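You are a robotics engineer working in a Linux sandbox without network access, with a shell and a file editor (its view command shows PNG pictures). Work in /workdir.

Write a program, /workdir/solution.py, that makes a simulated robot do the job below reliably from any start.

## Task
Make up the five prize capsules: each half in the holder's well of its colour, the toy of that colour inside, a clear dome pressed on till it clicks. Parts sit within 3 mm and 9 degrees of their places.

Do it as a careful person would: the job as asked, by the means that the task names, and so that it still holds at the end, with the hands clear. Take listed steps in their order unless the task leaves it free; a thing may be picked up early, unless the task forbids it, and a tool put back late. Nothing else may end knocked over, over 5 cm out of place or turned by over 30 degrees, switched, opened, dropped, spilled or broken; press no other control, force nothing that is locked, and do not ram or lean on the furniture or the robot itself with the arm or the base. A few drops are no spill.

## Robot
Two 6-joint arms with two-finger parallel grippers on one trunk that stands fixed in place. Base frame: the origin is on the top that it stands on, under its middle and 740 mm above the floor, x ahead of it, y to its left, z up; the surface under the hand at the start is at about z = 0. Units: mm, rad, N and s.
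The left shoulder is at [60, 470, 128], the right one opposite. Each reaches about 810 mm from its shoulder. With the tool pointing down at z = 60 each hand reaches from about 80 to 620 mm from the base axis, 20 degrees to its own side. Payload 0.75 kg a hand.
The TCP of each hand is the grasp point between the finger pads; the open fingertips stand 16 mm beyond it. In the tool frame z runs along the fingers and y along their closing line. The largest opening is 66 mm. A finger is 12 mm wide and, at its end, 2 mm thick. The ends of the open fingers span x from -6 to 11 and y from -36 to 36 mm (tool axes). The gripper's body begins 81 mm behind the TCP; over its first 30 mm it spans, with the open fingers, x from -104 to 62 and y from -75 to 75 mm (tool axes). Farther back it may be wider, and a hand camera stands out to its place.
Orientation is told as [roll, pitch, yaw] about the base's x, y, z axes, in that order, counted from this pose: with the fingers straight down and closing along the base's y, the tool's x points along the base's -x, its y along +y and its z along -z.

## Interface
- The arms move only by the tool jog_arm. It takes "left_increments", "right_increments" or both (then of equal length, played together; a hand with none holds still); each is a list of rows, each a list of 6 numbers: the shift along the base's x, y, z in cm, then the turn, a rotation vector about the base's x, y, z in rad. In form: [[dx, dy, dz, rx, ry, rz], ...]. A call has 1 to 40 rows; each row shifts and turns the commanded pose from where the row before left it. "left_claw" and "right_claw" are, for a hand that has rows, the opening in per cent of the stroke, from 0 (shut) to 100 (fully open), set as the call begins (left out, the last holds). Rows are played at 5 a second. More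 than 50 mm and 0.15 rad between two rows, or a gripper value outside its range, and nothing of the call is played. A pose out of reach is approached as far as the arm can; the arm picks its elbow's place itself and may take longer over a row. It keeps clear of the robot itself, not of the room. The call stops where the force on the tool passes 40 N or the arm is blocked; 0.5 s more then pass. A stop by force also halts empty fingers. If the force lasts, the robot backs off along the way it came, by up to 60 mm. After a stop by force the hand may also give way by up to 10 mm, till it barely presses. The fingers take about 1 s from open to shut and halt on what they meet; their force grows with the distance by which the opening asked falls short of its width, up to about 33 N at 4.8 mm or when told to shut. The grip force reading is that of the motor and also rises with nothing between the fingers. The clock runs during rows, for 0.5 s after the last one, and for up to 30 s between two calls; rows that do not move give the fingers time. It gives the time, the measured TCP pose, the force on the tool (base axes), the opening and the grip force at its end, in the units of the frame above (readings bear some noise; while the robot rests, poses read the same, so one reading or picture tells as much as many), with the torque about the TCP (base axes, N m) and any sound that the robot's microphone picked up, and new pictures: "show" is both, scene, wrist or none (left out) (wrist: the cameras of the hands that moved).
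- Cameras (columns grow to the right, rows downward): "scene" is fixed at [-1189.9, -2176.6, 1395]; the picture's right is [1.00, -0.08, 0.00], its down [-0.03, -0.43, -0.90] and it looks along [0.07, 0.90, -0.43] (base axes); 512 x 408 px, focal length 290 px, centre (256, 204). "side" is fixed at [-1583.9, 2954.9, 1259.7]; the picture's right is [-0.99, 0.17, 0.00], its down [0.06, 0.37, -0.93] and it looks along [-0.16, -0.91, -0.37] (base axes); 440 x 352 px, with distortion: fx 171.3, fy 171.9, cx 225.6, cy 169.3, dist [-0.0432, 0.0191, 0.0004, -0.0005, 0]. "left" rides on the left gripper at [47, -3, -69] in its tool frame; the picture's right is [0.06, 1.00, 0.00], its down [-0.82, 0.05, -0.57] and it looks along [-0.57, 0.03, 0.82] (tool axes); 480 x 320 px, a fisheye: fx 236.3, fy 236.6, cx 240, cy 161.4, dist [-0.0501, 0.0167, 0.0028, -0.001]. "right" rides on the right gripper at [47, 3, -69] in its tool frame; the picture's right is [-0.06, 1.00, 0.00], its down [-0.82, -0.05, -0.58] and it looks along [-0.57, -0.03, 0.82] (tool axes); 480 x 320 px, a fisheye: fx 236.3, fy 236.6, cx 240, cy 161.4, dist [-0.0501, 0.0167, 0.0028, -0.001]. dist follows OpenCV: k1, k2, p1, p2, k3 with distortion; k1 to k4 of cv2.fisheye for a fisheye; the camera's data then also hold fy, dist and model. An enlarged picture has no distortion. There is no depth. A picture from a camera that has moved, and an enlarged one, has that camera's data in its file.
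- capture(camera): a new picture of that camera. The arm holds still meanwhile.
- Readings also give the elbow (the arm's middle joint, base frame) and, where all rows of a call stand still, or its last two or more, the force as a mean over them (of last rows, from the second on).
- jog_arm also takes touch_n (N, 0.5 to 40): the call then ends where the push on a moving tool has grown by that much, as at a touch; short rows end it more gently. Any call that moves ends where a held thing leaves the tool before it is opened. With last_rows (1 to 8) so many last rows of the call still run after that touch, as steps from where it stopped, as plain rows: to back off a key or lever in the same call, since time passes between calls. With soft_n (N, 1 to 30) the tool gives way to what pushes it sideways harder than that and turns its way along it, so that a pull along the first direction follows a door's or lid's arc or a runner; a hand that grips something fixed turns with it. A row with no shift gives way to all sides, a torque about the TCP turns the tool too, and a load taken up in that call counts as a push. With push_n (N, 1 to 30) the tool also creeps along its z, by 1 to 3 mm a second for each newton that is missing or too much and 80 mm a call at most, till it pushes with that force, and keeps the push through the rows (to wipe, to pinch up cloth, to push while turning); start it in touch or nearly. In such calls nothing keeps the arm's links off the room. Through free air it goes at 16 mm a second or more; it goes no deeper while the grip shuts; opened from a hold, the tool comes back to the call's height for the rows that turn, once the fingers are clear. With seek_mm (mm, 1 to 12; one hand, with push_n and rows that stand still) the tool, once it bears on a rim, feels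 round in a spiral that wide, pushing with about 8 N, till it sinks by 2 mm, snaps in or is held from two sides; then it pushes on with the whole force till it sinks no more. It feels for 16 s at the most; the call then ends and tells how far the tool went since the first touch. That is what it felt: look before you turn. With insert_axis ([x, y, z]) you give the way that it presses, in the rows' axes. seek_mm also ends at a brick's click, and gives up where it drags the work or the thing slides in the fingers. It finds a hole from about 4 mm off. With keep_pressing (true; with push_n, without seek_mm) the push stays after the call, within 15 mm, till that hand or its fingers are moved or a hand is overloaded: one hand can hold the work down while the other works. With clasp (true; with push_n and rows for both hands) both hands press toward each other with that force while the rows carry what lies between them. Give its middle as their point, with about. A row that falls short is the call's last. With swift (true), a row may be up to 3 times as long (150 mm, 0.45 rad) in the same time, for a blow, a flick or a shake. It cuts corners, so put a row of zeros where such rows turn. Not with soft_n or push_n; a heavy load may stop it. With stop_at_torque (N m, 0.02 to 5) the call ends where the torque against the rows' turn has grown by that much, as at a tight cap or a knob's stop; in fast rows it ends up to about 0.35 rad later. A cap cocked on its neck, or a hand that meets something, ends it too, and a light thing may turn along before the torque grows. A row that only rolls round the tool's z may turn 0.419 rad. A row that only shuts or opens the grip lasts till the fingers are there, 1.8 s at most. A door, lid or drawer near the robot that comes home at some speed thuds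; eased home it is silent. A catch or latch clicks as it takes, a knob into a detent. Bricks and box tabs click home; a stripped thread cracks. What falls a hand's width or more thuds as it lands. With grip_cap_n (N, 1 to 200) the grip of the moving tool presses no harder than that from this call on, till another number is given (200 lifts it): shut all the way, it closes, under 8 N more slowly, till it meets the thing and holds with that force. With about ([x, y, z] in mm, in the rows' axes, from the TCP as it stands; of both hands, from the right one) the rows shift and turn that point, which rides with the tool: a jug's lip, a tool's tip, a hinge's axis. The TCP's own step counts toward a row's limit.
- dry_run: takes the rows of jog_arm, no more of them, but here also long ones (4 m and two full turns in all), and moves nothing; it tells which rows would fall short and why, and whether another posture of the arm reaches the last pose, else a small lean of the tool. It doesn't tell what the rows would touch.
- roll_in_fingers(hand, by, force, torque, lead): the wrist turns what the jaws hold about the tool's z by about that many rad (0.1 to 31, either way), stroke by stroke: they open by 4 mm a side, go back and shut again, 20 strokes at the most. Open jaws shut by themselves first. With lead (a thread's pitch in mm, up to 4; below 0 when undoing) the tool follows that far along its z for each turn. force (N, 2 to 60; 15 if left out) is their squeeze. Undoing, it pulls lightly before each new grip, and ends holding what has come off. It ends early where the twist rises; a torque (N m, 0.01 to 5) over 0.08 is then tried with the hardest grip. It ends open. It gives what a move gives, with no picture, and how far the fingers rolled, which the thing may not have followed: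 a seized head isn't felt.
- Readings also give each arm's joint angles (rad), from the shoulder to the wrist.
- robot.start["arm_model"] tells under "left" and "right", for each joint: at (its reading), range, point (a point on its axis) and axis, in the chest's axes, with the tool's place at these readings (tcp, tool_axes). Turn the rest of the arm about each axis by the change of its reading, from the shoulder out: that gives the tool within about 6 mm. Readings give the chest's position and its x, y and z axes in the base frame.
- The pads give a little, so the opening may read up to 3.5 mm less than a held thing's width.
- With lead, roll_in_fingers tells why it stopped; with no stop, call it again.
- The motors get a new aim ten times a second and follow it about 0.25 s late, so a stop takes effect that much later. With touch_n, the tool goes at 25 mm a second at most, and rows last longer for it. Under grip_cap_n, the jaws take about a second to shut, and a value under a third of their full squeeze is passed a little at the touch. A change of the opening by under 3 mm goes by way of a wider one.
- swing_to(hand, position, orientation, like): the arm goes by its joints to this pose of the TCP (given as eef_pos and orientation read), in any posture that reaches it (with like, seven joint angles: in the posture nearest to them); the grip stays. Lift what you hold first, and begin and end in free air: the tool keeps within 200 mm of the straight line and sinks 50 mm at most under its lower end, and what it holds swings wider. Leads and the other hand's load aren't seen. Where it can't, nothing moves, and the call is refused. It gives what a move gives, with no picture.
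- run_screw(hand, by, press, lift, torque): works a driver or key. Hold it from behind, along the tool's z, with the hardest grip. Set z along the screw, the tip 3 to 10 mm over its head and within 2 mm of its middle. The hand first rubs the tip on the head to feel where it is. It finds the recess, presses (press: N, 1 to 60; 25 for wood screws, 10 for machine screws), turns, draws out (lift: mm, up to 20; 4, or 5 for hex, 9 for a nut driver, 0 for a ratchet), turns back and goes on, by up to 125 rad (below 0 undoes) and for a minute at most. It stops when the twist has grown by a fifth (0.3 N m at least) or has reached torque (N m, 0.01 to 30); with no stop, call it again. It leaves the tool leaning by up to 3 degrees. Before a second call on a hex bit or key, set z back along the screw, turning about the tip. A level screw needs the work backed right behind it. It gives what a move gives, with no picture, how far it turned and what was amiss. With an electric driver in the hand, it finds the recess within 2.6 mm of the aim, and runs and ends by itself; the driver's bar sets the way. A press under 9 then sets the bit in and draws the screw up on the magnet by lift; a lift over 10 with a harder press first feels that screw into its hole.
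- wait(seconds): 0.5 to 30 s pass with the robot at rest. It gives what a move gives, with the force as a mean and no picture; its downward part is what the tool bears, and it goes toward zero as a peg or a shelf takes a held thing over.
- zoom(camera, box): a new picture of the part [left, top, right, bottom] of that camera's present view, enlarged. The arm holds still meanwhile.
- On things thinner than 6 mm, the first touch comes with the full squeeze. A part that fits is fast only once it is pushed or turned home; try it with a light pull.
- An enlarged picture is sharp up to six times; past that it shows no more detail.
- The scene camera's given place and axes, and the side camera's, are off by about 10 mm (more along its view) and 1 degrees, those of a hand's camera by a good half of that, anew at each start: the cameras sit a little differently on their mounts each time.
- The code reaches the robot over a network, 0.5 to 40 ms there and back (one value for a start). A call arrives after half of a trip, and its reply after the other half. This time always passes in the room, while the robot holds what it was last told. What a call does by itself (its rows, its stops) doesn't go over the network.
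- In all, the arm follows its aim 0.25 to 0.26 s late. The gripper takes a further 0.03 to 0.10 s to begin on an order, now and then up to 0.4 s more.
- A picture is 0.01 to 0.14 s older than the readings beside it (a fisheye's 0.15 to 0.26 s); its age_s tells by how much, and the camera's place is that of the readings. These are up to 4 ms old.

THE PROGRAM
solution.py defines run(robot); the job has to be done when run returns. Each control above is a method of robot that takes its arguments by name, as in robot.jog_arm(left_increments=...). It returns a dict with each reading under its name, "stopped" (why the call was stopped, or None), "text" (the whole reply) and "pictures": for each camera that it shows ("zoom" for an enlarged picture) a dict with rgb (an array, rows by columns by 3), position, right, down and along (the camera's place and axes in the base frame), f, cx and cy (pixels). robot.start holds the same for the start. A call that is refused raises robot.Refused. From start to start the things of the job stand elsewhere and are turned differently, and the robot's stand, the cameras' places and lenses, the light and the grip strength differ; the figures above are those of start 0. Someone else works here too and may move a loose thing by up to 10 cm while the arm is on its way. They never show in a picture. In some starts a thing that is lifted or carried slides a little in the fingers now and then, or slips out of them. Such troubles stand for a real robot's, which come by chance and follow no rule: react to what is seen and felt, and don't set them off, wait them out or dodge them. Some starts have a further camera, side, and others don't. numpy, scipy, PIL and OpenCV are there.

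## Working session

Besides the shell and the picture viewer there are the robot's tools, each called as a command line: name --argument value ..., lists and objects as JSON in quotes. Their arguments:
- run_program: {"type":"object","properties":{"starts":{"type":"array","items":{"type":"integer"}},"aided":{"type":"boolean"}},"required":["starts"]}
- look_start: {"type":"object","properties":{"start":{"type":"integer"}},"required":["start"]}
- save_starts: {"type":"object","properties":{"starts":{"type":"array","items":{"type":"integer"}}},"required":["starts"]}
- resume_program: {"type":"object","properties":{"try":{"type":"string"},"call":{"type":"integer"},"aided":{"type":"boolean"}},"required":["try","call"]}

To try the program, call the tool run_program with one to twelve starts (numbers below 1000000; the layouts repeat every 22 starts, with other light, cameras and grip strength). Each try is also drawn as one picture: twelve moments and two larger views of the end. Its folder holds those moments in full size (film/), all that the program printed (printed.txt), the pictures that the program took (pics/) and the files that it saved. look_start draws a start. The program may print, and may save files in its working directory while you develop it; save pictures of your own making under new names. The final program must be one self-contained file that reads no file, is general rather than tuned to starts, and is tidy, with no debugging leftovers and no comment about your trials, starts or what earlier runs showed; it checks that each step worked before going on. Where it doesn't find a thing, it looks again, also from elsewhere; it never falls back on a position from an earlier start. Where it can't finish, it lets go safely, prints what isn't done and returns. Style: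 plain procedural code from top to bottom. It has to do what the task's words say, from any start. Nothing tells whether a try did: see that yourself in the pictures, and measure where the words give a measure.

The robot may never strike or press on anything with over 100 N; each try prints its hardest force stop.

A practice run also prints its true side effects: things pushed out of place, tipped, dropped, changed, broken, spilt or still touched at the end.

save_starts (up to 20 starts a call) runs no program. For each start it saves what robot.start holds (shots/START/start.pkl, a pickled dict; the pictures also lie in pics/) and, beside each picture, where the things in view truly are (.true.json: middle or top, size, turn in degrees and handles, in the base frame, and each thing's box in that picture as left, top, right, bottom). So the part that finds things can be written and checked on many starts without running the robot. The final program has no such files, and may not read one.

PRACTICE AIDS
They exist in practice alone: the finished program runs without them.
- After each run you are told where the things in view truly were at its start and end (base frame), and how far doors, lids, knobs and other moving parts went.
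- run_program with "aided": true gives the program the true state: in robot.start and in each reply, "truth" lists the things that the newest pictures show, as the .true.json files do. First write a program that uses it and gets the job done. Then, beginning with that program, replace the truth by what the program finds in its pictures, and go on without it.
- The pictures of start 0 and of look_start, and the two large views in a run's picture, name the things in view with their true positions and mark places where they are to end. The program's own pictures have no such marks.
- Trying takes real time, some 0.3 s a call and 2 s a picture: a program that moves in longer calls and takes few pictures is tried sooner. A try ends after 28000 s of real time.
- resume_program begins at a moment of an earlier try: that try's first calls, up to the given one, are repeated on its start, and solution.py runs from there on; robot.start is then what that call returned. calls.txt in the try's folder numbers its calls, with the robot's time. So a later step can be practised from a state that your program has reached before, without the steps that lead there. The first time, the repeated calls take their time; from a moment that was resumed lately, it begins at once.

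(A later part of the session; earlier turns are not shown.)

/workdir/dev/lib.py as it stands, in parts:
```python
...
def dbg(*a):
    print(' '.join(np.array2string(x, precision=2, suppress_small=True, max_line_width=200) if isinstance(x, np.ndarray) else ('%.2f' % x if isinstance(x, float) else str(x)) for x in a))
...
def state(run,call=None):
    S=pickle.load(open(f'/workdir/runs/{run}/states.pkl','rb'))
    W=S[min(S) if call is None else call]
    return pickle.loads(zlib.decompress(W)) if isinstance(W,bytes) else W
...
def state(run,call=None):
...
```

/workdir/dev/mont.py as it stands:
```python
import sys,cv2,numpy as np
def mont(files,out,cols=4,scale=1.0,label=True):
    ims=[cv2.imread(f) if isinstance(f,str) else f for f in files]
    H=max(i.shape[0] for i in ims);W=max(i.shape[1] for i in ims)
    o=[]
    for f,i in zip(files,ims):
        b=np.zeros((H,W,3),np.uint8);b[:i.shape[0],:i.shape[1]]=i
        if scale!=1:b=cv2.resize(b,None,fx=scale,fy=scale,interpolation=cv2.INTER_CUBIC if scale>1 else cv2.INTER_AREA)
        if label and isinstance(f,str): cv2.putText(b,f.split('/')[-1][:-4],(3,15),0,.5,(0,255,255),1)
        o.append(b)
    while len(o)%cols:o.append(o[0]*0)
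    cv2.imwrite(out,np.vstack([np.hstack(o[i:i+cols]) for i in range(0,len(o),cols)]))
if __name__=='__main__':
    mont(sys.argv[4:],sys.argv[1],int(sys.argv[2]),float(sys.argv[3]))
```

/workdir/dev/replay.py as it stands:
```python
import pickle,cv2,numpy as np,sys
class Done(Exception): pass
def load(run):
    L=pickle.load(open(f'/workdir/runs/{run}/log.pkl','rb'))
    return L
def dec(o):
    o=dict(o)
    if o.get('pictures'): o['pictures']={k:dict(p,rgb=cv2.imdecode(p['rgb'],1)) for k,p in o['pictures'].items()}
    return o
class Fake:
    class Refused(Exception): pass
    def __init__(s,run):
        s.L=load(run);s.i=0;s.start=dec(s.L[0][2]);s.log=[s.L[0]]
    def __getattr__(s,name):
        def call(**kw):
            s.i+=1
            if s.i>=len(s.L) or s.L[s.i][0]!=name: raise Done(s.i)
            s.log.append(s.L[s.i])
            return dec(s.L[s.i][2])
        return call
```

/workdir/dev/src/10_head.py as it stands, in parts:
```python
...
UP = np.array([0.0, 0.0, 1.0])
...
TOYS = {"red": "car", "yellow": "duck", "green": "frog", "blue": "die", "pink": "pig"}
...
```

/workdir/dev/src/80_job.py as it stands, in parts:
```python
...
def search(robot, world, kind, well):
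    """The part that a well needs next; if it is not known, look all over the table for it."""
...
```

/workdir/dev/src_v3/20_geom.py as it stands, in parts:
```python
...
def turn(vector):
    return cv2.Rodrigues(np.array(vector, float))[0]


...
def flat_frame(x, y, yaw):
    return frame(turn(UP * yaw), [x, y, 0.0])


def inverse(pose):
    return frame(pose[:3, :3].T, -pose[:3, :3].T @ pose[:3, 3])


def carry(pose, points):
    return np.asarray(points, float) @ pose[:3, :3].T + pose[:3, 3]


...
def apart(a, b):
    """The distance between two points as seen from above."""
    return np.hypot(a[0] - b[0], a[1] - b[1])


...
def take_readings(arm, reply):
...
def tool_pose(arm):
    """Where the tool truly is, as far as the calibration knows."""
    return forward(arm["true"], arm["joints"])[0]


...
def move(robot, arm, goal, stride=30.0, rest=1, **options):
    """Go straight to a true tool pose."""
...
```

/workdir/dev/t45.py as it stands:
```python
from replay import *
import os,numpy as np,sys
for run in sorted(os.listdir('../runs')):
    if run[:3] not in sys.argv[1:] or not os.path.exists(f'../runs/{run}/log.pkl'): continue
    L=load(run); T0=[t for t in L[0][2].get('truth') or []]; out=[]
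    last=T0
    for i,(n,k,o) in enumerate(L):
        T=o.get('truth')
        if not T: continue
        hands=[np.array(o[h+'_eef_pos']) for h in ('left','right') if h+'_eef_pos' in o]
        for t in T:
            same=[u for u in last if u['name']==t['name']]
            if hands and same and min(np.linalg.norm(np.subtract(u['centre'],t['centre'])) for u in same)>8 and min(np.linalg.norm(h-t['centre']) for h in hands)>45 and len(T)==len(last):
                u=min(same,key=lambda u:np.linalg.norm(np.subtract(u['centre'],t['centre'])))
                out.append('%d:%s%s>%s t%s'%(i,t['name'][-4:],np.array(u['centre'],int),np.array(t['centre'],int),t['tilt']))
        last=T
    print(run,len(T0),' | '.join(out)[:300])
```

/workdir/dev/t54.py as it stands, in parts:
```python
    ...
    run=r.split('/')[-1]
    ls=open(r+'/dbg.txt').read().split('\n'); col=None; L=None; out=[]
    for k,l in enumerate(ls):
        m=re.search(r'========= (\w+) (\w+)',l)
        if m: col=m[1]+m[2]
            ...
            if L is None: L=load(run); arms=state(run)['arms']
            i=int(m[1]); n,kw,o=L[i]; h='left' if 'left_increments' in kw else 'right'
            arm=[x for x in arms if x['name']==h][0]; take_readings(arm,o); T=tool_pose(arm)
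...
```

run_program --starts '[31,39,32,33,45,46,47,48,49,50,51,52]' --aided true

```text
start 31: the program ran to its end; ended at 737 s after 568 calls; force stops 0; side effects: none; picture: runs/022_start31/film.png
truly, at the start (base frame, mm): capsule holder middle [280.0, -67.0, 14.0], turned -90.0 degrees; capsule half middle [108.0, -80.0, 16.0], turned -33.0 degrees; toy car middle [340.0, -333.0, 9.0], turned -87.0 degrees; toy duck middle [301.0, -280.0, 11.0], turned 108.0 degrees; capsule half middle [409.0, 203.0, 16.0], turned 119.0 degrees; toy frog middle [394.0, -88.0, 9.0], turned 172.0 degrees; capsule half middle [382.0, -4.0, 16.0], turned 30.0 degrees; toy die middle [271.0, 181.0, 10.0], turned 18.0 degrees; capsule half middle [135.0, 63.0, 16.0], turned -133.0 degrees; capsule dome middle [464.0, -148.0, 13.0], turned -107.0 degrees; capsule dome middle [604.0, -256.0, 13.0], turned -161.0 degrees; capsule dome middle [440.0, -223.0, 13.0], turned -85.0 degrees; capsule dome middle [368.0, 342.0, 13.0], turned -110.0 degrees; capsule dome middle [492.0, 212.0, 13.0], turned -176.0 degrees; leaflet middle [645.0, 36.0, 133.0], turned -90.0 degrees
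truly, at the end (base frame, mm): capsule holder middle [280.0, -67.0, 14.0], turned -90.0 degrees; capsule half middle [278.0, 66.0, 28.0], turned 0.0 degrees; toy car middle [278.0, 67.0, 25.0], turned -63.0 degrees; capsule half middle [279.0, 0.0, 28.0], turned 78.0 degrees; toy duck middle [277.0, -3.0, 27.0], turned 67.0 degrees; capsule half middle [279.0, -66.0, 28.0], turned 89.0 degrees; toy frog middle [277.0, -65.0, 25.0], turned 152.0 degrees; capsule half middle [280.0, -133.0, 28.0], turned 30.0 degrees; toy die middle [280.0, -134.0, 26.0], turned -32.0 degrees; capsule half middle [281.0, -198.0, 28.0], turned -164.0 degrees; toy pig middle [283.0, -197.0, 26.0], turned -116.0 degrees; capsule dome middle [279.0, -66.0, 51.0], turned -84.0 degrees; capsule dome middle [281.0, -198.0, 51.0], turned -132.0 degrees; capsule dome middle [280.0, -133.0, 51.0], turned -61.0 degrees; capsule dome middle [278.0, 66.0, 51.0], turned -149.0 degrees; capsule dome middle [279.0, 0.0, 51.0], turned 173.0 degrees

start 39: the program ran to its end; ended at 820 s after 628 calls; force stops 0; side effects: none; picture: runs/022_start39/film.png
truly, at the start (base frame, mm): capsule holder middle [239.0, 44.0, 14.0], turned 90.0 degrees; capsule half middle [112.0, -307.0, 16.0], turned -6.0 degrees; toy car middle [360.0, -196.0, 9.0], turned 52.0 degrees; capsule half middle [239.0, -277.0, 16.0], turned 178.0 degrees; capsule half middle [393.0, 132.0, 16.0], turned 175.0 degrees; toy frog middle [533.0, 70.0, 9.0], turned 34.0 degrees; capsule half middle [344.0, 387.0, 16.0], turned -86.0 degrees; toy die middle [322.0, -246.0, 10.0], turned 66.0 degrees; capsule half middle [295.0, 305.0, 16.0], turned 31.0 degrees; capsule dome middle [352.0, 32.0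, 13.0], turned 36.0 degrees; capsule dome middle [397.0, -107.0, 13.0], turned -124.0 degrees; capsule dome middle [500.0, -266.0, 13.0], turned -151.0 degrees; capsule dome middle [514.0, 184.0, 13.0], turned 176.0 degrees; capsule dome middle [525.0, -62.0, 13.0], turned 163.0 degrees; leaflet middle [681.0, -78.0, 133.0], turned -89.0 degrees
truly, at the end (base frame, mm): capsule holder middle [239.0, 44.0, 14.0], turned 90.0 degrees; capsule half middle [239.0, -88.0, 28.0], turned -12.0 degrees; toy car middle [238.0, -88.0, 25.0], turned 66.0 degrees; capsule half middle [239.0, -23.0, 28.0], turned -152.0 degrees; toy duck middle [239.0, -20.0, 27.0], turned 118.0 degrees; capsule half middle [240.0, 44.0, 28.0], turned 152.0 degrees; toy frog middle [241.0, 45.0, 25.0], turned 27.0 degrees; capsule half middle [239.0, 111.0, 28.0], turned -133.0 degrees; toy die middle [241.0, 111.0, 26.0], turned 116.0 degrees; capsule half middle [238.0, 177.0, 28.0], turned 4.0 degrees; toy pig middle [239.0, 178.0, 26.0], turned -60.0 degrees; capsule dome middle [239.0, 111.0, 51.0], turned 29.0 degrees; capsule dome middle [239.0, -23.0, 51.0], turned -103.0 degrees; capsule dome middle [239.0, -88.0, 51.0], turned -112.0 degrees; capsule dome middle [238.0, 177.0, 51.0], turned 151.0 degrees; capsule dome middle [240.0, 44.0, 51.0], turned -167.0 degrees

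start 32: the program ran to its end; ended at 728 s after 563 calls; force stops 0; side effects: none; picture: runs/022_start32/film.png
truly, at the start (base frame, mm): capsule holder middle [133.0, -15.0, 14.0], turned 94.0 degrees; capsule half middle [355.0, -348.0, 16.0], turned 83.0 degrees; toy duck middle [375.0, -285.0, 11.0], turned -137.0 degrees; capsule half middle [385.0, 259.0, 16.0], turned -17.0 degrees; toy frog middle [261.0, -104.0, 9.0], turned 172.0 degrees; capsule half middle [254.0, 216.0, 16.0], turned 41.0 degrees; toy die middle [249.0, 360.0, 10.0], turned 93.0 degrees; capsule half middle [436.0, 181.0, 16.0], turned -81.0 degrees; toy pig middle [349.0, 194.0, 10.0], turned 170.0 degrees; capsule dome middle [288.0, -18.0, 13.0], turned -108.0 degrees; capsule dome middle [483.0, -57.0, 13.0], turned -75.0 degrees; capsule dome middle [383.0, -83.0, 13.0], turned -167.0 degrees; capsule dome middle [338.0, 370.0, 13.0], turned -14.0 degrees; capsule dome middle [362.0, 91.0, 13.0], turned 146.0 degrees; leaflet middle [654.0, 36.0, 133.0], turned -88.0 degrees
truly, at the end (base frame, mm): capsule holder middle [133.0, -15.0, 14.0], turned 94.0 degrees; capsule half middle [141.0, -148.0, 28.0], turned 133.0 degrees; toy car middle [142.0, -148.0, 25.0], turned -106.0 degrees; capsule half middle [137.0, -82.0, 28.0], turned -104.0 degrees; toy duck middle [138.0, -82.0, 27.0], turned -106.0 degrees; capsule half middle [132.0, -15.0, 28.0], turned -64.0 degrees; toy frog middle [133.0, -13.0, 25.0], turned 169.0 degrees; capsule half middle [128.0, 51.0, 28.0], turned 13.0 degrees; toy die middle [127.0, 52.0, 26.0], turned 9.0 degrees; capsule half middle [124.0, 117.0, 28.0], turned -124.0 degrees; toy pig middle [123.0, 118.0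, 26.0], turned 102.0 degrees; capsule dome middle [132.0, -15.0, 51.0], turned -159.0 degrees; capsule dome middle [137.0, -82.0, 51.0], turned -41.0 degrees; capsule dome middle [141.0, -148.0, 51.0], turned -176.0 degrees; capsule dome middle [124.0, 117.0, 51.0], turned -65.0 degrees; capsule dome middle [128.0, 51.0, 51.0], turned 117.0 degrees

start 33: the program ran to its end; ended at 799 s after 596 calls; force stops 0; side effects: none; picture: runs/022_start33/film.png
truly, at the start (base frame, mm): capsule holder middle [163.0, 64.0, 14.0], turned -77.0 degrees; capsule half middle [166.0, -203.0, 16.0], turned -166.0 degrees; toy car middle [363.0, 28.0, 9.0], turned -110.0 degrees; capsule half middle [400.0, -129.0, 16.0], turned 28.0 degrees; toy duck middle [348.0, -30.0, 11.0], turned 19.0 degrees; capsule half middle [326.0, 314.0, 16.0], turned -115.0 degrees; capsule half middle [289.0, 410.0, 16.0], turned -170.0 degrees; toy die middle [520.0, -38.0, 10.0], turned 147.0 degrees; capsule half middle [186.0, 296.0, 16.0], turned -48.0 degrees; toy pig middle [427.0, -193.0, 10.0], turned -154.0 degrees; capsule dome middle [522.0, 31.0, 13.0], turned 62.0 degrees; capsule dome middle [581.0, -277.0, 13.0], turned 69.0 degrees; capsule dome middle [482.0, -274.0, 13.0], turned 90.0 degrees; capsule dome middle [449.0, 357.0, 13.0], turned -45.0 degrees; capsule dome middle [491.0, 191.0, 13.0], turned -93.0 degrees; leaflet middle [710.0, -9.0, 133.0], turned -89.0 degrees
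truly, at the end (base frame, mm): capsule holder middle [163.0, 64.0, 14.0], turned -77.0 degrees; capsule half middle [133.0, 192.0, 28.0], turned -179.0 degrees; toy car middle [133.0, 192.0, 25.0], turned -71.0 degrees; capsule half middle [149.0, 129.0, 28.0], turned 66.0 degrees; toy duck middle [150.0, 129.0, 27.0], turned 112.0 degrees; capsule half middle [164.0, 64.0, 28.0], turned -160.0 degrees; capsule half middle [178.0, -2.0, 28.0], turned 130.0 degrees; toy die middle [180.0, -1.0, 26.0], turned 106.0 degrees; capsule half middle [192.0, -65.0, 28.0], turned -78.0 degrees; toy pig middle [194.0, -62.0, 26.0], turned -111.0 degrees; capsule dome middle [164.0, 64.0, 51.0], turned 29.0 degrees; capsule dome middle [192.0, -65.0, 51.0], turned 132.0 degrees; capsule dome middle [178.0, -2.0, 51.0], turned 140.0 degrees; capsule dome middle [149.0, 129.0, 51.0], turned -134.0 degrees

start 45: the program ran to its end; ended at 719 s after 541 calls; force stops 0; side effects: none; picture: runs/022_start45/film.png
truly, at the start (base frame, mm): capsule holder middle [310.0, 5.0, 14.0], turned 86.0 degrees; capsule half middle [331.0, -270.0, 16.0], turned -158.0 degrees; toy car middle [200.0, -5.0, 9.0], turned -23.0 degrees; capsule half middle [593.0, -338.0, 16.0], turned 101.0 degrees; toy duck middle [88.0, -261.0, 11.0], turned -98.0 degrees; capsule half middle [438.0, 181.0, 16.0], turned -176.0 degrees; toy frog middle [477.0, -154.0, 9.0], turned 36.0 degrees; capsule half middle [513.0, 108.0, 16.0], turned -111.0 degrees; toy die middle [428.0, 267.0, 10.0], turned -117.0 degrees; capsule half middle [331.0, 301.0, 16.0], turned 77.0 degrees; toy pig middle [403.0, -376.0, 10.0], turned 174.0 degrees; capsule dome middle [421.0, 79.0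, 13.0], turned -67.0 degrees; capsule dome middle [139.0, -111.0, 13.0], turned -175.0 degrees; capsule dome middle [489.0, -77.0, 13.0], turned -144.0 degrees; capsule dome middle [396.0, 398.0, 13.0], turned -122.0 degrees; capsule dome middle [497.0, 282.0, 13.0], turned -129.0 degrees
truly, at the end (base frame, mm): capsule holder middle [310.0, 5.0, 14.0], turned 86.0 degrees; capsule half middle [300.0, -126.0, 28.0], turned -141.0 degrees; toy car middle [301.0, -127.0, 25.0], turned -140.0 degrees; capsule half middle [305.0, -60.0, 28.0], turned 134.0 degrees; toy duck middle [306.0, -60.0, 27.0], turned -122.0 degrees; capsule half middle [309.0, 6.0, 28.0], turned 160.0 degrees; toy frog middle [311.0, 5.0, 25.0], turned -28.0 degrees; capsule half middle [315.0, 72.0, 28.0], turned -130.0 degrees; toy die middle [316.0, 73.0, 26.0], turned -147.0 degrees; capsule half middle [320.0, 138.0, 28.0], turned 56.0 degrees; toy pig middle [320.0, 136.0, 26.0], turned -48.0 degrees; capsule dome middle [309.0, 6.0, 51.0], turned -81.0 degrees; capsule dome middle [300.0, -126.0, 51.0], turned 162.0 degrees; capsule dome middle [305.0, -60.0, 51.0], turned -128.0 degrees; capsule dome middle [320.0, 138.0, 51.0], turned -161.0 degrees; capsule dome middle [315.0, 72.0, 51.0], turned -158.0 degrees

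start 46: the program ran to its end; ended at 859 s after 642 calls; force stops 0; side effects: none; picture: runs/022_start46/film.png
truly, at the start (base frame, mm): capsule holder middle [315.0, 70.0, 14.0], turned -90.0 degrees; capsule half middle [231.0, -161.0, 16.0], turned 70.0 degrees; toy car middle [402.0, 240.0, 9.0], turned 170.0 degrees; capsule half middle [407.0, -205.0, 16.0], turned 150.0 degrees; toy duck middle [299.0, -179.0, 11.0], turned 118.0 degrees; capsule half middle [169.0, 55.0, 16.0], turned -44.0 degrees; toy frog middle [543.0, 233.0, 9.0], turned -50.0 degrees; capsule half middle [491.0, 410.0, 16.0], turned -108.0 degrees; toy die middle [233.0, 52.0, 10.0], turned -121.0 degrees; capsule half middle [365.0, 355.0, 16.0], turned 42.0 degrees; toy pig middle [549.0, 137.0, 10.0], turned -16.0 degrees; capsule dome middle [541.0, 78.0, 13.0], turned 1.0 degrees; capsule dome middle [550.0, -105.0, 13.0], turned 2.0 degrees; capsule dome middle [422.0, 65.0, 13.0], turned 102.0 degrees; capsule dome middle [212.0, 484.0, 13.0], turned -94.0 degrees; capsule dome middle [467.0, 327.0, 13.0], turned -65.0 degrees
truly, at the end (base frame, mm): capsule holder middle [315.0, 70.0, 14.0], turned -90.0 degrees; capsule half middle [315.0, 203.0, 28.0], turned 116.0 degrees; toy car middle [316.0, 203.0, 25.0], turned 134.0 degrees; capsule half middle [314.0, 136.0, 28.0], turned -150.0 degrees; toy duck middle [315.0, 135.0, 27.0], turned 124.0 degrees; capsule half middle [315.0, 70.0, 28.0], turned -38.0 degrees; toy frog middle [314.0, 71.0, 25.0], turned -148.0 degrees; capsule half middle [315.0, 4.0, 28.0], turned -161.0 degrees; toy die middle [314.0, 5.0, 26.0], turned -23.0 degrees; capsule half middle [315.0, -61.0, 28.0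], turned -2.0 degrees; toy pig middle [317.0, -59.0, 26.0], turned -125.0 degrees; capsule dome middle [315.0, 70.0, 51.0], turned -17.0 degrees; capsule dome middle [315.0, -61.0, 51.0], turned 23.0 degrees; capsule dome middle [315.0, 4.0, 51.0], turned 88.0 degrees; capsule dome middle [315.0, 203.0, 51.0], turned -144.0 degrees; capsule dome middle [314.0, 136.0, 51.0], turned -98.0 degrees

start 47: the program ran to its end; ended at 795 s after 604 calls; force stops 0; side effects: none; picture: runs/022_start47/film.png
truly, at the start (base frame, mm): capsule holder middle [258.0, 71.0, 14.0], turned -89.0 degrees; capsule half middle [291.0, -217.0, 16.0], turned -34.0 degrees; toy car middle [169.0, 262.0, 9.0], turned 65.0 degrees; capsule half middle [176.0, -264.0, 16.0], turned -18.0 degrees; toy duck middle [389.0, -55.0, 11.0], turned 113.0 degrees; capsule half middle [312.0, 467.0, 16.0], turned -99.0 degrees; toy frog middle [128.0, 14.0, 9.0], turned 83.0 degrees; capsule half middle [143.0, 107.0, 16.0], turned 61.0 degrees; toy die middle [410.0, 161.0, 10.0], turned -74.0 degrees; capsule half middle [485.0, 115.0, 16.0], turned 122.0 degrees; toy pig middle [522.0, -84.0, 10.0], turned 170.0 degrees; capsule dome middle [526.0, -248.0, 13.0], turned -82.0 degrees; capsule dome middle [450.0, 27.0, 13.0], turned -137.0 degrees; capsule dome middle [354.0, -296.0, 13.0], turned 93.0 degrees; capsule dome middle [438.0, 308.0, 13.0], turned 27.0 degrees; capsule dome middle [362.0, 241.0, 13.0], turned -10.0 degrees
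truly, at the end (base frame, mm): capsule holder middle [258.0, 71.0, 14.0], turned -89.0 degrees; capsule half middle [256.0, 205.0, 28.0], turned 31.0 degrees; toy car middle [256.0, 204.0, 25.0], turned 130.0 degrees; capsule half middle [258.0, 137.0, 28.0], turned 45.0 degrees; toy duck middle [256.0, 137.0, 27.0], turned 116.0 degrees; capsule half middle [259.0, 71.0, 28.0], turned -163.0 degrees; toy frog middle [259.0, 71.0, 25.0], turned 24.0 degrees; capsule half middle [260.0, 5.0, 28.0], turned 70.0 degrees; toy die middle [259.0, 6.0, 26.0], turned -69.0 degrees; capsule half middle [259.0, -62.0, 28.0], turned 91.0 degrees; toy pig middle [261.0, -59.0, 26.0], turned -118.0 degrees; capsule dome middle [260.0, 5.0, 51.0], turned -32.0 degrees; capsule dome middle [259.0, -61.0, 51.0], turned 125.0 degrees; capsule dome middle [256.0, 205.0, 51.0], turned -4.0 degrees; capsule dome middle [258.0, 137.0, 51.0], turned -30.0 degrees

start 48: the program ran to its end; ended at 708 s after 538 calls; force stops 0; side effects: none; picture: runs/022_start48/film.png
truly, at the start (base frame, mm): capsule holder middle [280.0, 33.0, 14.0], turned -89.0 degrees; capsule half middle [147.0, -43.0, 16.0], turned 26.0 degrees; toy car middle [429.0, 246.0, 9.0], turned 51.0 degrees; capsule half middle [384.0, -79.0, 16.0], turned -40.0 degrees; toy duck middle [520.0, -192.0, 11.0], turned -94.0 degrees; capsule half middle [44.0, 241.0, 16.0], turned 133.0 degrees; toy frog middle [154.0, 308.0, 9.0], turned -24.0 degrees; capsule half middle [484.0, 326.0, 16.0], turned -101.0 degrees; toy die middle [158.0, 57.0, 10.0], turned 17.0 degrees; capsule half middle [400.0, 409.0, 16.0], turned 150.0 degrees; toy pig middle [103.0, 93.0, 10.0], turned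 124.0 degrees; capsule dome middle [243.0, -214.0, 13.0], turned 128.0 degrees; capsule dome middle [156.0, -253.0, 13.0], turned -39.0 degrees; capsule dome middle [409.0, -245.0, 13.0], turned -85.0 degrees; capsule dome middle [329.0, 279.0, 13.0], turned 155.0 degrees; capsule dome middle [236.0, 364.0, 13.0], turned 120.0 degrees
truly, at the end (base frame, mm): capsule holder middle [280.0, 33.0, 14.0], turned -89.0 degrees; capsule half middle [277.0, 166.0, 28.0], turned 54.0 degrees; toy car middle [277.0, 165.0, 25.0], turned -55.0 degrees; capsule half middle [278.0, 100.0, 28.0], turned -27.0 degrees; toy duck middle [278.0, 99.0, 27.0], turned -63.0 degrees; capsule half middle [280.0, 32.0, 28.0], turned 164.0 degrees; toy frog middle [280.0, 34.0, 25.0], turned -155.0 degrees; capsule half middle [280.0, -32.0, 28.0], turned -149.0 degrees; toy die middle [280.0, -31.0, 26.0], turned -26.0 degrees; capsule half middle [282.0, -100.0, 28.0], turned 91.0 degrees; toy pig middle [281.0, -101.0, 26.0], turned 60.0 degrees; capsule dome middle [280.0, 32.0, 51.0], turned 141.0 degrees; capsule dome middle [282.0, -100.0, 51.0], turned -45.0 degrees; capsule dome middle [280.0, -32.0, 51.0], turned -56.0 degrees; capsule dome middle [278.0, 100.0, 51.0], turned 131.0 degrees; capsule dome middle [277.0, 166.0, 51.0], turned 97.0 degrees

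start 49: the program ran to its end; ended at 794 s after 613 calls; force stops 0; side effects: none; picture: runs/022_start49/film.png
truly, at the start (base frame, mm): capsule holder middle [341.0, -13.0, 14.0], turned 93.0 degrees; capsule half middle [141.0, -199.0, 16.0], turned 131.0 degrees; toy car middle [454.0, -171.0, 9.0], turned -84.0 degrees; capsule half middle [313.0, -291.0, 16.0], turned -46.0 degrees; toy duck middle [520.0, 95.0, 11.0], turned -173.0 degrees; capsule half middle [484.0, 274.0, 16.0], turned -114.0 degrees; toy frog middle [554.0, -12.0, 9.0], turned -105.0 degrees; capsule half middle [448.0, 62.0, 16.0], turned -64.0 degrees; toy die middle [251.0, 233.0, 10.0], turned -14.0 degrees; capsule half middle [279.0, 416.0, 16.0], turned 172.0 degrees; toy pig middle [506.0, -243.0, 10.0], turned -29.0 degrees; capsule dome middle [216.0, 53.0, 13.0], turned -94.0 degrees; capsule dome middle [423.0, -350.0, 13.0], turned -67.0 degrees; capsule dome middle [431.0, -234.0, 13.0], turned 97.0 degrees; capsule dome middle [408.0, 384.0, 13.0], turned -7.0 degrees; capsule dome middle [179.0, 170.0, 13.0], turned 133.0 degrees
truly, at the end (base frame, mm): capsule holder middle [341.0, -13.0, 14.0], turned 93.0 degrees; capsule half middle [348.0, -145.0, 28.0], turned 107.0 degrees; toy car middle [350.0, -146.0, 25.0], turned -131.0 degrees; capsule half middle [343.0, -79.0, 28.0], turned -29.0 degrees; toy duck middle [343.0, -81.0, 27.0], turned 51.0 degrees; capsule half middle [340.0, -13.0, 28.0], turned 176.0 degrees; toy frog middle [342.0, -13.0, 25.0], turned -37.0 degrees; capsule half middle [336.0, 53.0, 28.0], turned -76.0 degrees; toy die middle [336.0, 53.0, 26.0], turned -58.0 degrees; capsule half middle [332.0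, 119.0, 28.0], turned 133.0 degrees; toy pig middle [333.0, 119.0, 26.0], turned 125.0 degrees; capsule dome middle [340.0, -13.0, 51.0], turned -110.0 degrees; capsule dome middle [348.0, -145.0, 51.0], turned -37.0 degrees; capsule dome middle [343.0, -79.0, 51.0], turned 119.0 degrees; capsule dome middle [332.0, 119.0, 51.0], turned -45.0 degrees; capsule dome middle [336.0, 53.0, 51.0], turned 145.0 degrees

start 50: the program ran to its end; ended at 820 s after 607 calls; force stops 0; side effects: none; picture: runs/022_start50/film.png
truly, at the start (base frame, mm): capsule holder middle [255.0, 47.0, 14.0], turned -93.0 degrees; capsule half middle [368.0, -128.0, 16.0], turned -148.0 degrees; toy car middle [488.0, -59.0, 9.0], turned -23.0 degrees; capsule half middle [143.0, 62.0, 16.0], turned -128.0 degrees; toy duck middle [426.0, -61.0, 11.0], turned -111.0 degrees; capsule half middle [302.0, 278.0, 16.0], turned 173.0 degrees; toy frog middle [296.0, -394.0, 9.0], turned 12.0 degrees; capsule half middle [364.0, 40.0, 16.0], turned 12.0 degrees; toy die middle [465.0, 111.0, 10.0], turned 27.0 degrees; capsule half middle [384.0, 327.0, 16.0], turned 53.0 degrees; toy pig middle [397.0, 237.0, 10.0], turned -11.0 degrees; capsule dome middle [439.0, -250.0, 13.0], turned -28.0 degrees; capsule dome middle [249.0, -188.0, 13.0], turned 113.0 degrees; capsule dome middle [55.0, -149.0, 13.0], turned -171.0 degrees; capsule dome middle [486.0, 301.0, 13.0], turned 102.0 degrees; capsule dome middle [503.0, 202.0, 13.0], turned 166.0 degrees
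truly, at the end (base frame, mm): capsule holder middle [255.0, 48.0, 14.0], turned -93.0 degrees; capsule half middle [260.0, 180.0, 28.0], turned -85.0 degrees; toy car middle [262.0, 181.0, 25.0], turned 126.0 degrees; capsule half middle [258.0, 114.0, 28.0], turned -110.0 degrees; toy duck middle [258.0, 115.0, 27.0], turned -60.0 degrees; capsule half middle [255.0, 46.0, 28.0], turned 147.0 degrees; toy frog middle [254.0, 49.0, 25.0], turned -19.0 degrees; capsule half middle [251.0, -18.0, 28.0], turned -1.0 degrees; toy die middle [250.0, -17.0, 26.0], turned 23.0 degrees; capsule half middle [248.0, -85.0, 28.0], turned 6.0 degrees; toy pig middle [247.0, -87.0, 26.0], turned -120.0 degrees; capsule dome middle [248.0, -85.0, 51.0], turned 6.0 degrees; capsule dome middle [251.0, -18.0, 51.0], turned 124.0 degrees; capsule dome middle [255.0, 46.0, 51.0], turned 170.0 degrees; capsule dome middle [260.0, 180.0, 51.0], turned 92.0 degrees; capsule dome middle [258.0, 114.0, 51.0], turned 160.0 degrees

start 51: the program ran to its end; ended at 848 s after 631 calls; force stops 0; side effects: none; picture: runs/022_start51/film.png
truly, at the start (base frame, mm): capsule holder middle [363.0, -47.0, 14.0], turned 1.0 degrees; capsule half middle [114.0, -157.0, 16.0], turned -60.0 degrees; toy car middle [282.0, 351.0, 9.0], turned 157.0 degrees; capsule half middle [270.0, -257.0, 16.0], turned 100.0 degrees; toy duck middle [379.0, 157.0, 11.0], turned -32.0 degrees; capsule half middle [401.0, 433.0, 16.0], turned 52.0 degrees; toy frog middle [426.0, -349.0, 9.0], turned -118.0 degrees; capsule half middle [485.0, 99.0, 16.0], turned 136.0 degrees; toy die middle [312.0, 74.0, 10.0], turned 65.0 degrees; toy pig middle [394.0, -187.0, 10.0],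 turned 91.0 degrees; capsule dome middle [238.0, 73.0, 13.0], turned -123.0 degrees; capsule dome middle [135.0, -39.0, 13.0], turned 21.0 degrees; capsule dome middle [101.0, -293.0, 13.0], turned -102.0 degrees; capsule dome middle [273.0, 228.0, 13.0], turned -100.0 degrees; capsule dome middle [376.0, 96.0, 13.0], turned -96.0 degrees; leaflet middle [655.0, -6.0, 133.0], turned -88.0 degrees
truly, at the end (base frame, mm): capsule holder middle [363.0, -47.0, 14.0], turned 1.0 degrees; capsule half middle [232.0, -48.0, 28.0], turned -70.0 degrees; toy car middle [233.0, -48.0, 25.0], turned 105.0 degrees; capsule half middle [297.0, -49.0, 28.0], turned 91.0 degrees; toy duck middle [298.0, -46.0, 27.0], turned -58.0 degrees; capsule half middle [363.0, -47.0, 28.0], turned 22.0 degrees; toy frog middle [363.0, -45.0, 25.0], turned -71.0 degrees; capsule half middle [429.0, -46.0, 28.0], turned 49.0 degrees; toy die middle [430.0, -45.0, 26.0], turned -40.0 degrees; capsule half middle [495.0, -45.0, 28.0], turned -162.0 degrees; toy pig middle [491.0, -51.0, 28.0], turned 52.0 degrees; capsule dome middle [363.0, -47.0, 51.0], turned -161.0 degrees; capsule dome middle [297.0, -49.0, 51.0], turned -33.0 degrees; capsule dome middle [232.0, -48.0, 51.0], turned -112.0 degrees; capsule dome middle [495.0, -45.0, 51.0], turned 168.0 degrees; capsule dome middle [429.0, -46.0, 51.0], turned -173.0 degrees

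start 52: the program ran to its end; ended at 765 s after 591 calls; force stops 0; side effects: none; picture: runs/022_start52/film.png
truly, at the start (base frame, mm): capsule holder middle [264.0, 91.0, 14.0], turned -94.0 degrees; capsule half middle [110.0, -32.0, 16.0], turned -146.0 degrees; toy car middle [331.0, -171.0, 9.0], turned -93.0 degrees; capsule half middle [411.0, -120.0, 16.0], turned -125.0 degrees; toy duck middle [108.0, 78.0, 11.0], turned 81.0 degrees; capsule half middle [423.0, 246.0, 16.0], turned -83.0 degrees; toy frog middle [517.0, 202.0, 9.0], turned -102.0 degrees; capsule half middle [392.0, 80.0, 16.0], turned -105.0 degrees; toy die middle [367.0, 414.0, 10.0], turned -53.0 degrees; capsule half middle [182.0, 310.0, 16.0], turned -8.0 degrees; toy pig middle [461.0, 0.0, 10.0], turned -106.0 degrees; capsule dome middle [192.0, -285.0, 13.0], turned 31.0 degrees; capsule dome middle [333.0, -320.0, 13.0], turned -148.0 degrees; capsule dome middle [502.0, -142.0, 13.0], turned 48.0 degrees; capsule dome middle [205.0, 390.0, 13.0], turned 134.0 degrees; capsule dome middle [433.0, 319.0, 13.0], turned -11.0 degrees
truly, at the end (base frame, mm): capsule holder middle [264.0, 91.0, 14.0], turned -94.0 degrees; capsule half middle [273.0, 222.0, 28.0], turned -145.0 degrees; toy car middle [272.0, 222.0, 25.0], turned -49.0 degrees; capsule half middle [267.0, 156.0, 28.0], turned -64.0 degrees; toy duck middle [265.0, 155.0, 27.0], turned 124.0 degrees; capsule half middle [264.0, 92.0, 28.0], turned -102.0 degrees; toy frog middle [268.0, 93.0, 25.0], turned -154.0 degrees; capsule half middle [259.0, 24.0, 28.0], turned -125.0 degrees; toy die middle [259.0, 24.0, 26.0], turned -69.0 degrees; capsule half middle [254.0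, -41.0, 28.0], turned -27.0 degrees; toy pig middle [254.0, -37.0, 26.0], turned -127.0 degrees; capsule dome middle [259.0, 24.0, 51.0], turned 43.0 degrees; capsule dome middle [254.0, -41.0, 51.0], turned -111.0 degrees; capsule dome middle [264.0, 92.0, 51.0], turned 81.0 degrees; capsule dome middle [273.0, 222.0, 51.0], turned 114.0 degrees; capsule dome middle [267.0, 156.0, 51.0], turned -45.0 degrees
```

```bash
cd /workdir/dev; ./sm ../runs/022_*; cat ../runs/022_*/printed.txt; python3 t45.py 022; cat > t55.py <<'E'
exec(open('lib.py').read())
for r in sorted(sum([glob.glob('/workdir/runs/%s_*'%b) for b in sys.argv[1:]],[])):
    L=pickle.load(open(r+'/log.pkl','rb')); H=None; st={}
    for i,(n,kw,o) in enumerate(L):
        for t in o.get('truth') or []:
            if 'holder' in t['name']: H=flat_frame(*t['centre'][:2],np.radians(t['yaw']))
    for i,(n,kw,o) in enumerate(L):
        for t in o.get('truth') or []:
            p=carry(inverse(H),t['centre'])
            w=int(round(p[0]/66))
            if abs(p[1])<12 and abs(w)<=2 and abs(p[0]-66*w)<12 and 'holder' not in t['name'] and p[2]<56:
                k='toy' if 'toy' in t['name'] else t['name'][-4:]
                st[w,k]=(i,np.hypot(p[0]-66*w,p[1]),p[2],t['tilt'])
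    bad=[(w,k,st.get((w,k))) for w in range(-2,3) for k in ('half','toy','dome') if (w,k) not in st or (k!='toy' and (abs(st[w,k][2]-{'half':28,'dome':51}[k])>1 or st[w,k][1]>3 or st[w,k][3]>5))]
    print(r[-11:],len(st),'max off %.1f'%max(v[1] for k,v in st.items() if k[1]!='toy'),'max tilt',max(v[3] for k,v in st.items() if k[1]!='toy'),'toys off',[round(v[1],1) for k,v in sorted(st.items()) if k[1]=='toy'],'tilt',[v[3] for k,v in sorted(st.items()) if k[1]=='toy'],bad)
E
python3 t55.py 021 022
```

```text
== 022_start31
== 022_start32
== 022_start33
== 022_start39
  toy red: [223]visit_part>False [238]measure_held>False
  dome pink: [610]SHORT
== 022_start45
== 022_start46
  toy pink: [422]measure_held>False
  dome pink: [606]line_up>False
== 022_start47
  toy red: [256]SHORT
  toy pink: [419]measure_held>False
== 022_start48
== 022_start49
  toy yellow: [286]SHORT [302]measure_held>False
  toy green: [334]SHORT
== 022_start50
  half red: [105]visit_part>False [118]SHORT
  toy red: [244]SHORT
== 022_start51
  half green: [141]SHORT
  toy green: [333]SHORT
  dome pink: [631]SHORT
== 022_start52
  dome blue: [537]SHORT
022_start31 15 
022_start32 15 
022_start33 16 272:half[133 193  37]>[133 192  28] t0 | 272: car[134 193  34]>[133 191  25] t0
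022_start39 15 
022_start45 16 308:half[311   6  37]>[310   6  28] t0
022_start46 16 
022_start47 16 395: die[259   7  34]>[259   6  26] t0
022_start48 16 
022_start49 16 
022_start50 16 104:half[123 -41  16]>[ 139 -121   16] t0
022_start51 16 79:dome[ 101 -293   13]>[ 148 -332   13] t0 | 81:dome[ 148 -332   13]>[ 156 -339   13] t0
022_start52 16 
021_start27 15 max off 1.9 max tilt 0 toys off [np.float64(1.2), np.float64(2.6), np.float64(2.0), np.float64(2.8), np.float64(3.9)] tilt [0, 0, 0, 0, 0] []
021_start31 15 max off 1.4 max tilt 0 toys off [np.float64(1.0), np.float64(2.2), np.float64(4.1), np.float64(2.0), np.float64(1.4)] tilt [0, 0, 0, 0, 0] []
021_start35 15 max off 1.4 max tilt 0 toys off [np.float64(1.0), np.float64(1.0), np.float64(7.8), np.float64(1.0), np.float64(2.2)] tilt [0, 0, 98, 0, 92] []
021_start36 15 max off 1.8 max tilt 0 toys off [np.float64(1.1), np.float64(1.2), np.float64(1.0), np.float64(1.8), np.float64(4.8)] tilt [0, 0, 0, 0, 0] []
021_start37 15 max off 1.0 max tilt 0 toys off [np.float64(0.7), np.float64(2.2), np.float64(1.0), np.float64(0.4), np.float64(2.3)] tilt [0, 0, 0, 0, 0] []
021_start38 15 max off 2.6 max tilt 0 toys off [np.float64(2.2), np.float64(4.0), np.float64(2.2), np.float64(1.8), np.float64(3.2)] tilt [0, 0, 0, 0, 0] []
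021_start39 15 max off 1.4 max tilt 0 toys off [np.float64(1.0), np.float64(1.4), np.float64(4.2), np.float64(1.4), np.float64(4.5)] tilt [0, 0, 0, 0, 0] []
021_start40 15 max off 2.0 max tilt 0 toys off [np.float64(2.0), np.float64(2.2), np.float64(0.0), np.float64(1.0), np.float64(5.2)] tilt [0, 0, 0, 0, 0] []
021_start41 15 max off 1.4 max tilt 0 toys off [np.float64(1.4), np.float64(2.8), np.float64(1.4), np.float64(2.2), np.float64(3.2)] tilt [0, 0, 0, 0, 0] []
021_start42 15 max off 2.2 max tilt 0 toys off [np.float64(1.4), np.float64(1.4), np.float64(0.0), np.float64(2.2), np.float64(4.0)] tilt [0, 0, 0, 0, 0] []
021_start43 15 max off 1.5 max tilt 0 toys off [np.float64(1.9), np.float64(0.5), np.float64(1.0), np.float64(2.8), np.float64(4.1)] tilt [0, 0, 0, 0, 0] []
021_start44 15 max off 1.3 max tilt 0 toys off [np.float64(0.3), np.float64(2.0), np.float64(1.0), np.float64(2.2), np.float64(1.0)] tilt [0, 0, 0, 0, 0] []
022_start31 15 max off 2.2 max tilt 0 toys off [np.float64(2.8), np.float64(3.6), np.float64(3.6), np.float64(1.0), np.float64(3.6)] tilt [0, 0, 0, 0, 0] []
022_start32 15 max off 1.8 max tilt 0 toys off [np.float64(1.3), np.float64(1.2), np.float64(2.0), np.float64(1.8), np.float64(1.5)] tilt [0, 0, 0, 0, 0] []
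022_start33 15 max off 1.7 max tilt 0 toys off [np.float64(0.7), np.float64(2.0), np.float64(3.6), np.float64(2.3), np.float64(2.9)] tilt [0, 0, 0, 0, 0] []
022_start39 15 max off 1.4 max tilt 0 toys off [np.float64(1.0), np.float64(2.0), np.float64(2.2), np.float64(2.2), np.float64(2.0)] tilt [0, 0, 0, 0, 0] []
022_start45 15 max off 1.5 max tilt 0 toys off [np.float64(0.4), np.float64(1.0), np.float64(1.0), np.float64(2.6), np.float64(1.0)] tilt [0, 0, 0, 0, 0] []
022_start46 15 max off 1.0 max tilt 0 toys off [np.float64(1.4), np.float64(1.0), np.float64(1.4), np.float64(1.4), np.float64(3.6)] tilt [0, 0, 0, 0, 0] []
022_start47 15 max off 2.0 max tilt 0 toys off [np.float64(1.1), np.float64(0.8), np.float64(1.0), np.float64(1.0), np.float64(2.1)] tilt [0, 0, 0, 0, 0] []
022_start48 15 max off 1.5 max tilt 0 toys off [np.float64(0.7), np.float64(0.8), np.float64(1.0), np.float64(2.3), np.float64(2.4)] tilt [0, 0, 0, 0, 0] []
022_start49 15 max off 2.1 max tilt 0 toys off [np.float64(2.4), np.float64(2.5), np.float64(1.0), np.float64(1.5), np.float64(1.1)] tilt [0, 0, 0, 0, 0] []
022_start50 15 max off 2.0 max tilt 0 toys off [np.float64(1.2), np.float64(1.2), np.float64(1.4), np.float64(1.8), np.float64(3.4)] tilt [0, 0, 0, 0, 0] []
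022_start51 15 max off 1.6 max tilt 0 toys off [np.float64(2.4), np.float64(2.4), np.float64(2.0), np.float64(1.3), np.float64(7.5)] tilt [0, 0, 0, 0, 71] []
022_start52 15 max off 1.8 max tilt 0 toys off [np.float64(1.4), np.float64(4.0), np.float64(4.5), np.float64(1.2), np.float64(3.8)] tilt [0, 0, 0, 0, 0] []
```

```bash
cd /workdir; ls start0 start0/pics shots | head -40; python3 -c "
import json,glob
f=sorted(glob.glob('shots/0/pics/*.true.json')+glob.glob('shots/0/*.true.json')); print(f)
d=json.load(open(f[0])); print(json.dumps(d)[:1500])"
```

```text
shots:
0
1
10
11
12
13
14
15
16
17
18
19
2
20
21
22
23
3
4
5
6
7
8
9

start0:
pics

start0/pics:
000_left.json
000_left.png
000_right.json
000_right.png
000_scene.json
000_scene.png
000_side.json
000_side.png
['shots/0/pics/000_left.true.json', 'shots/0/pics/000_right.true.json', 'shots/0/pics/000_scene.true.json', 'shots/0/pics/000_side.true.json']
{"time_s": 0.0, "things": [{"name": "capsule holder", "centre": [317.0, 51.0, 14.0], "size": [340.0, 90.0, 27.0], "yaw": -91.0, "tilt": 0, "foot_top_z": [0.0, 27.0], "box": [81, 38, 290, 126]}, {"name": "capsule half", "centre": [414.0, -278.0, 16.0], "size": [49.0, 49.0, 32.0], "yaw": -11.0, "tilt": 0, "foot_top_z": [0.0, 32.0], "box": [44, 110, 63, 133]}, {"name": "toy car", "centre": [476.0, 255.0, 9.0], "size": [29.0, 16.0, 18.0], "yaw": -117.0, "tilt": 0, "foot_top_z": [0.0, 18.0], "box": [279, 167, 294, 181]}, {"name": "capsule half", "centre": [442.0, -43.0, 16.0], "size": [49.0, 49.0, 32.0], "yaw": 50.0, "tilt": 0, "foot_top_z": [0.0, 32.0]}, {"name": "toy duck", "centre": [259.0, -158.0, 11.0], "size": [30.0, 18.0, 22.0], "yaw": 98.0, "tilt": 0, "foot_top_z": [0.0, 23.0], "box": [75, 44, 89, 57]}, {"name": "capsule half", "centre": [490.0, 66.0, 16.0], "size":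 [49.0, 49.0, 32.0], "yaw": -153.0, "tilt": 0, "foot_top_z": [0.0, 32.0], "box": [171, 157, 198, 185]}, {"name": "toy frog", "centre": [409.0, 38.0, 9.0], "size": [23.0, 22.0, 18.0], "yaw": -46.0, "tilt": 0, "foot_top_z": [0.0, 18.0], "box": [170, 119, 178, 132]}, {"name": "capsule half", "centre": [300.0, 426.0, 16.0], "size": [49.0, 49.0, 32.0], "yaw": -7.0, "tilt": 0, "foot_top_z": [0.0, 32.0], "box": [382, 85, 412, 119]}, {"name": "toy die", "centre": [527.0, 149.0, 10.0], "size": [19.0, 19.0, 19.0], "yaw": 111.0, "tilt": 0, "foot_top_z": [0.0, 19.0], "box": [220, 184, 233, 198]}, {"name": "capsule half", "c
```

View /workdir/start0/pics/000_right.png

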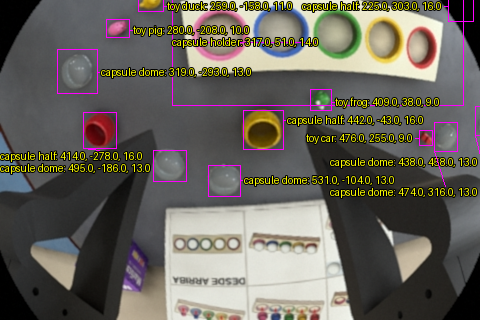

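```bash
cd /workdir/dev; cat > t56.py <<'E'
exec(open('lib.py').read())
import re,collections
R=collections.defaultdict(list)
for r in sorted(sum([glob.glob('/workdir/runs/%s_*'%b) for b in sys.argv[1:]],[])):
    run=r.split('/')[-1]
    L=pickle.load(open(r+'/log.pkl','rb')); arms=state(run)['arms']
    ls=open(r+'/dbg.txt').read().split('\n'); kind=None
    for l in ls:
        m=re.search(r'========= (\w+) (\w+)',l)
        if m: kind,col=m[1],m[2]
        m=re.search(r'\[(\d+)\] seen_in_well -> \(half toy\)',l)
        if m and kind=='toy':
            e=int(m[1]); name='toy '+TOYS[col]
            # release call: last claw-setting call with no motion before e, following settle
            rel=[i for i in range(e-12,e) if L[i][0]=='jog_arm' and any('claw' in k for k in L[i][1]) and not np.any([v for k,v in L[i][1].items() if 'incr' in k])]
            if not rel: continue
            i=rel[0]; h='left' if 'left_increments' in L[i][1] else 'right'
            arm=[x for x in arms if x['name']==h][0]; take_readings(arm,L[i-1][2]); T=tool_pose(arm)
            yaw=np.arctan2(-T[0,1],T[1,1])
            def get(j):
                tr=L[j][2].get('truth') or []
                t=[x for x in tr if x['name']==name]
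                if not t: return None
                hs=[x for x in tr if 'half' in x['name'] and apart(x['centre'],t[0]['centre'])<15]
                if not hs: return None
                return np.subtract(t[0]['centre'],hs[0]['centre']),t[0]
            a,b=get(i-1),get(e)
            if a is None or b is None: continue
            R[col].append((run[4:],turn(-UP*yaw)@a[0],turn(-UP*yaw)@b[0],turn(-UP*np.radians(b[1]['yaw']))@b[0],a[1]['tilt'],b[1]['tilt'],np.degrees(np.arccos(-T[2,2]))))
for c,v in R.items():
    A,B,C=[np.array([x[k] for x in v]) for k in (1,2,3)]
    print(TOYS[c],len(v),'before(hand)',A.mean(0).round(1),A.std(0).round(1),'after(hand)',B.mean(0)[:2].round(1),B.std(0)[:2].round(1),'after(toy)',C.mean(0)[:2].round(1),C.std(0)[:2].round(1),'move',(B-A).mean(0).round(1),(B-A).std(0).round(1))
    print('   off',np.sort(np.hypot(*B[:,:2].T)).round(1).tolist()[len(v)//2:],'tilts',[(x[0],x[4],x[5],round(x[6])) for x in v if x[5]>5 or x[4]>8])
E
python3 t56.py 019 021 022
```

```text
car 34 before(hand) [0.4 0.1 4.5] [1.1 0.9 2. ] after(hand) [0.2 0.3] [0.5 0.9] after(toy) [ 0.1 -0. ] [0.5 1. ] move [-0.2  0.2 -7.5] [1.2 0.9 2. ]
   off [1.0, 1.0, 1.0, 1.0, 1.0, 1.0, 1.0, 1.0, 1.0, 1.4, 1.4, 1.4, 1.4, 1.4, 2.0, 2.2, 2.2] tilts []
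frog 35 before(hand) [ 0.5  0.  15.4] [1.  1.1 2.1] after(hand) [0.2 0. ] [1.6 2. ] after(toy) [-0.2  0.4] [1.9 1.7] move [ -0.3  -0.  -18.4] [1.3 2.3 2.1]
   off [2.0, 2.2, 2.2, 2.2, 2.2, 2.2, 2.2, 2.2, 2.2, 2.8, 3.0, 3.2, 3.6, 3.6, 3.6, 4.5, 5.0, 7.1] tilts [('start35', 33, 98, 1)]
die 36 before(hand) [-0.2  0.1  6.3] [1.  0.9 2.2] after(hand) [-0.3  0.2] [0.8 0.9] after(toy) [-0.1 -0.2] [0.8 1. ] move [-0.   0.1 -8.3] [0.7 0.6 2.2]
   off [1.0, 1.0, 1.0, 1.0, 1.0, 1.4, 1.4, 1.4, 1.4, 1.4, 1.4, 1.4, 2.0, 2.0, 2.2, 2.2, 2.2, 2.2] tilts []
pig 32 before(hand) [0.3 0.4 8.2] [1.  0.9 2.3] after(hand) [-0.   0.2] [3.  1.6] after(toy) [-1. -0.] [2.8 1.6] move [ -0.3  -0.3 -10.2] [2.8 1.7 2.3]
   off [2.8, 3.2, 3.2, 3.6, 3.6, 3.6, 3.6, 4.0, 4.1, 4.1, 4.1, 4.1, 4.2, 5.0, 6.3, 7.6] tilts [('start35', 93, 92, 0), ('start51', 0, 71, 12), ('start52', 10, 0, 0)]
duck 34 before(hand) [-0.4 -0.   8. ] [1.2 0.9 3.2] after(hand) [-0.6 -0.1] [1.3 1.1] after(toy) [-0.4  0.2] [1.3 1.2] move [-0.2 -0.1 -9. ] [0.7 0.7 3.2]
   off [2.0, 2.0, 2.0, 2.0, 2.0, 2.0, 2.0, 2.2, 2.2, 2.2, 2.2, 2.2, 2.2, 2.8, 2.8, 3.0, 3.6] tilts []
```

```bash
cd /workdir/dev; cat >> t56.py <<'E'
for c in ('pink','green'):
    print(TOYS[c],'fall:move(x,y) tilt-before')
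    print('  ',' '.join('%.0f:(%.0f,%.0f)t%d'%(x[1][2]-x[2][2],*(x[2]-x[1])[:2],x[4]) for x in sorted(R[c],key=lambda x:x[1][2]-x[2][2])))
E
python3 t56.py 015 016 017 019 021 022 | tail -4; ls ../runs | cut -d_ -f1 | uniq -c | tail -9
```

```text
      1 014
      4 015
      8 016
     12 017
      1 018
     12 019
      6 020
     12 021
     12 022Traceback (most recent call last):
  File "/workdir/dev/t56.py", line 6, in <module>
    L=pickle.load(open(r+'/log.pkl','rb')); arms=state(run)['arms']
                                                 ~~~~~^^^^^
  File "<string>", line 33, in state
  File "<string>", line 22, in state
ValueError: min() iterable argument is empty
```

```bash
cd /workdir/dev; python3 t56.py 016 017 019 021 022 2>&1 | tail -4
```

```text
                                                 ~~~~~^^^^^
  File "<string>", line 33, in state
  File "<string>", line 22, in state
ValueError: min() iterable argument is empty
```

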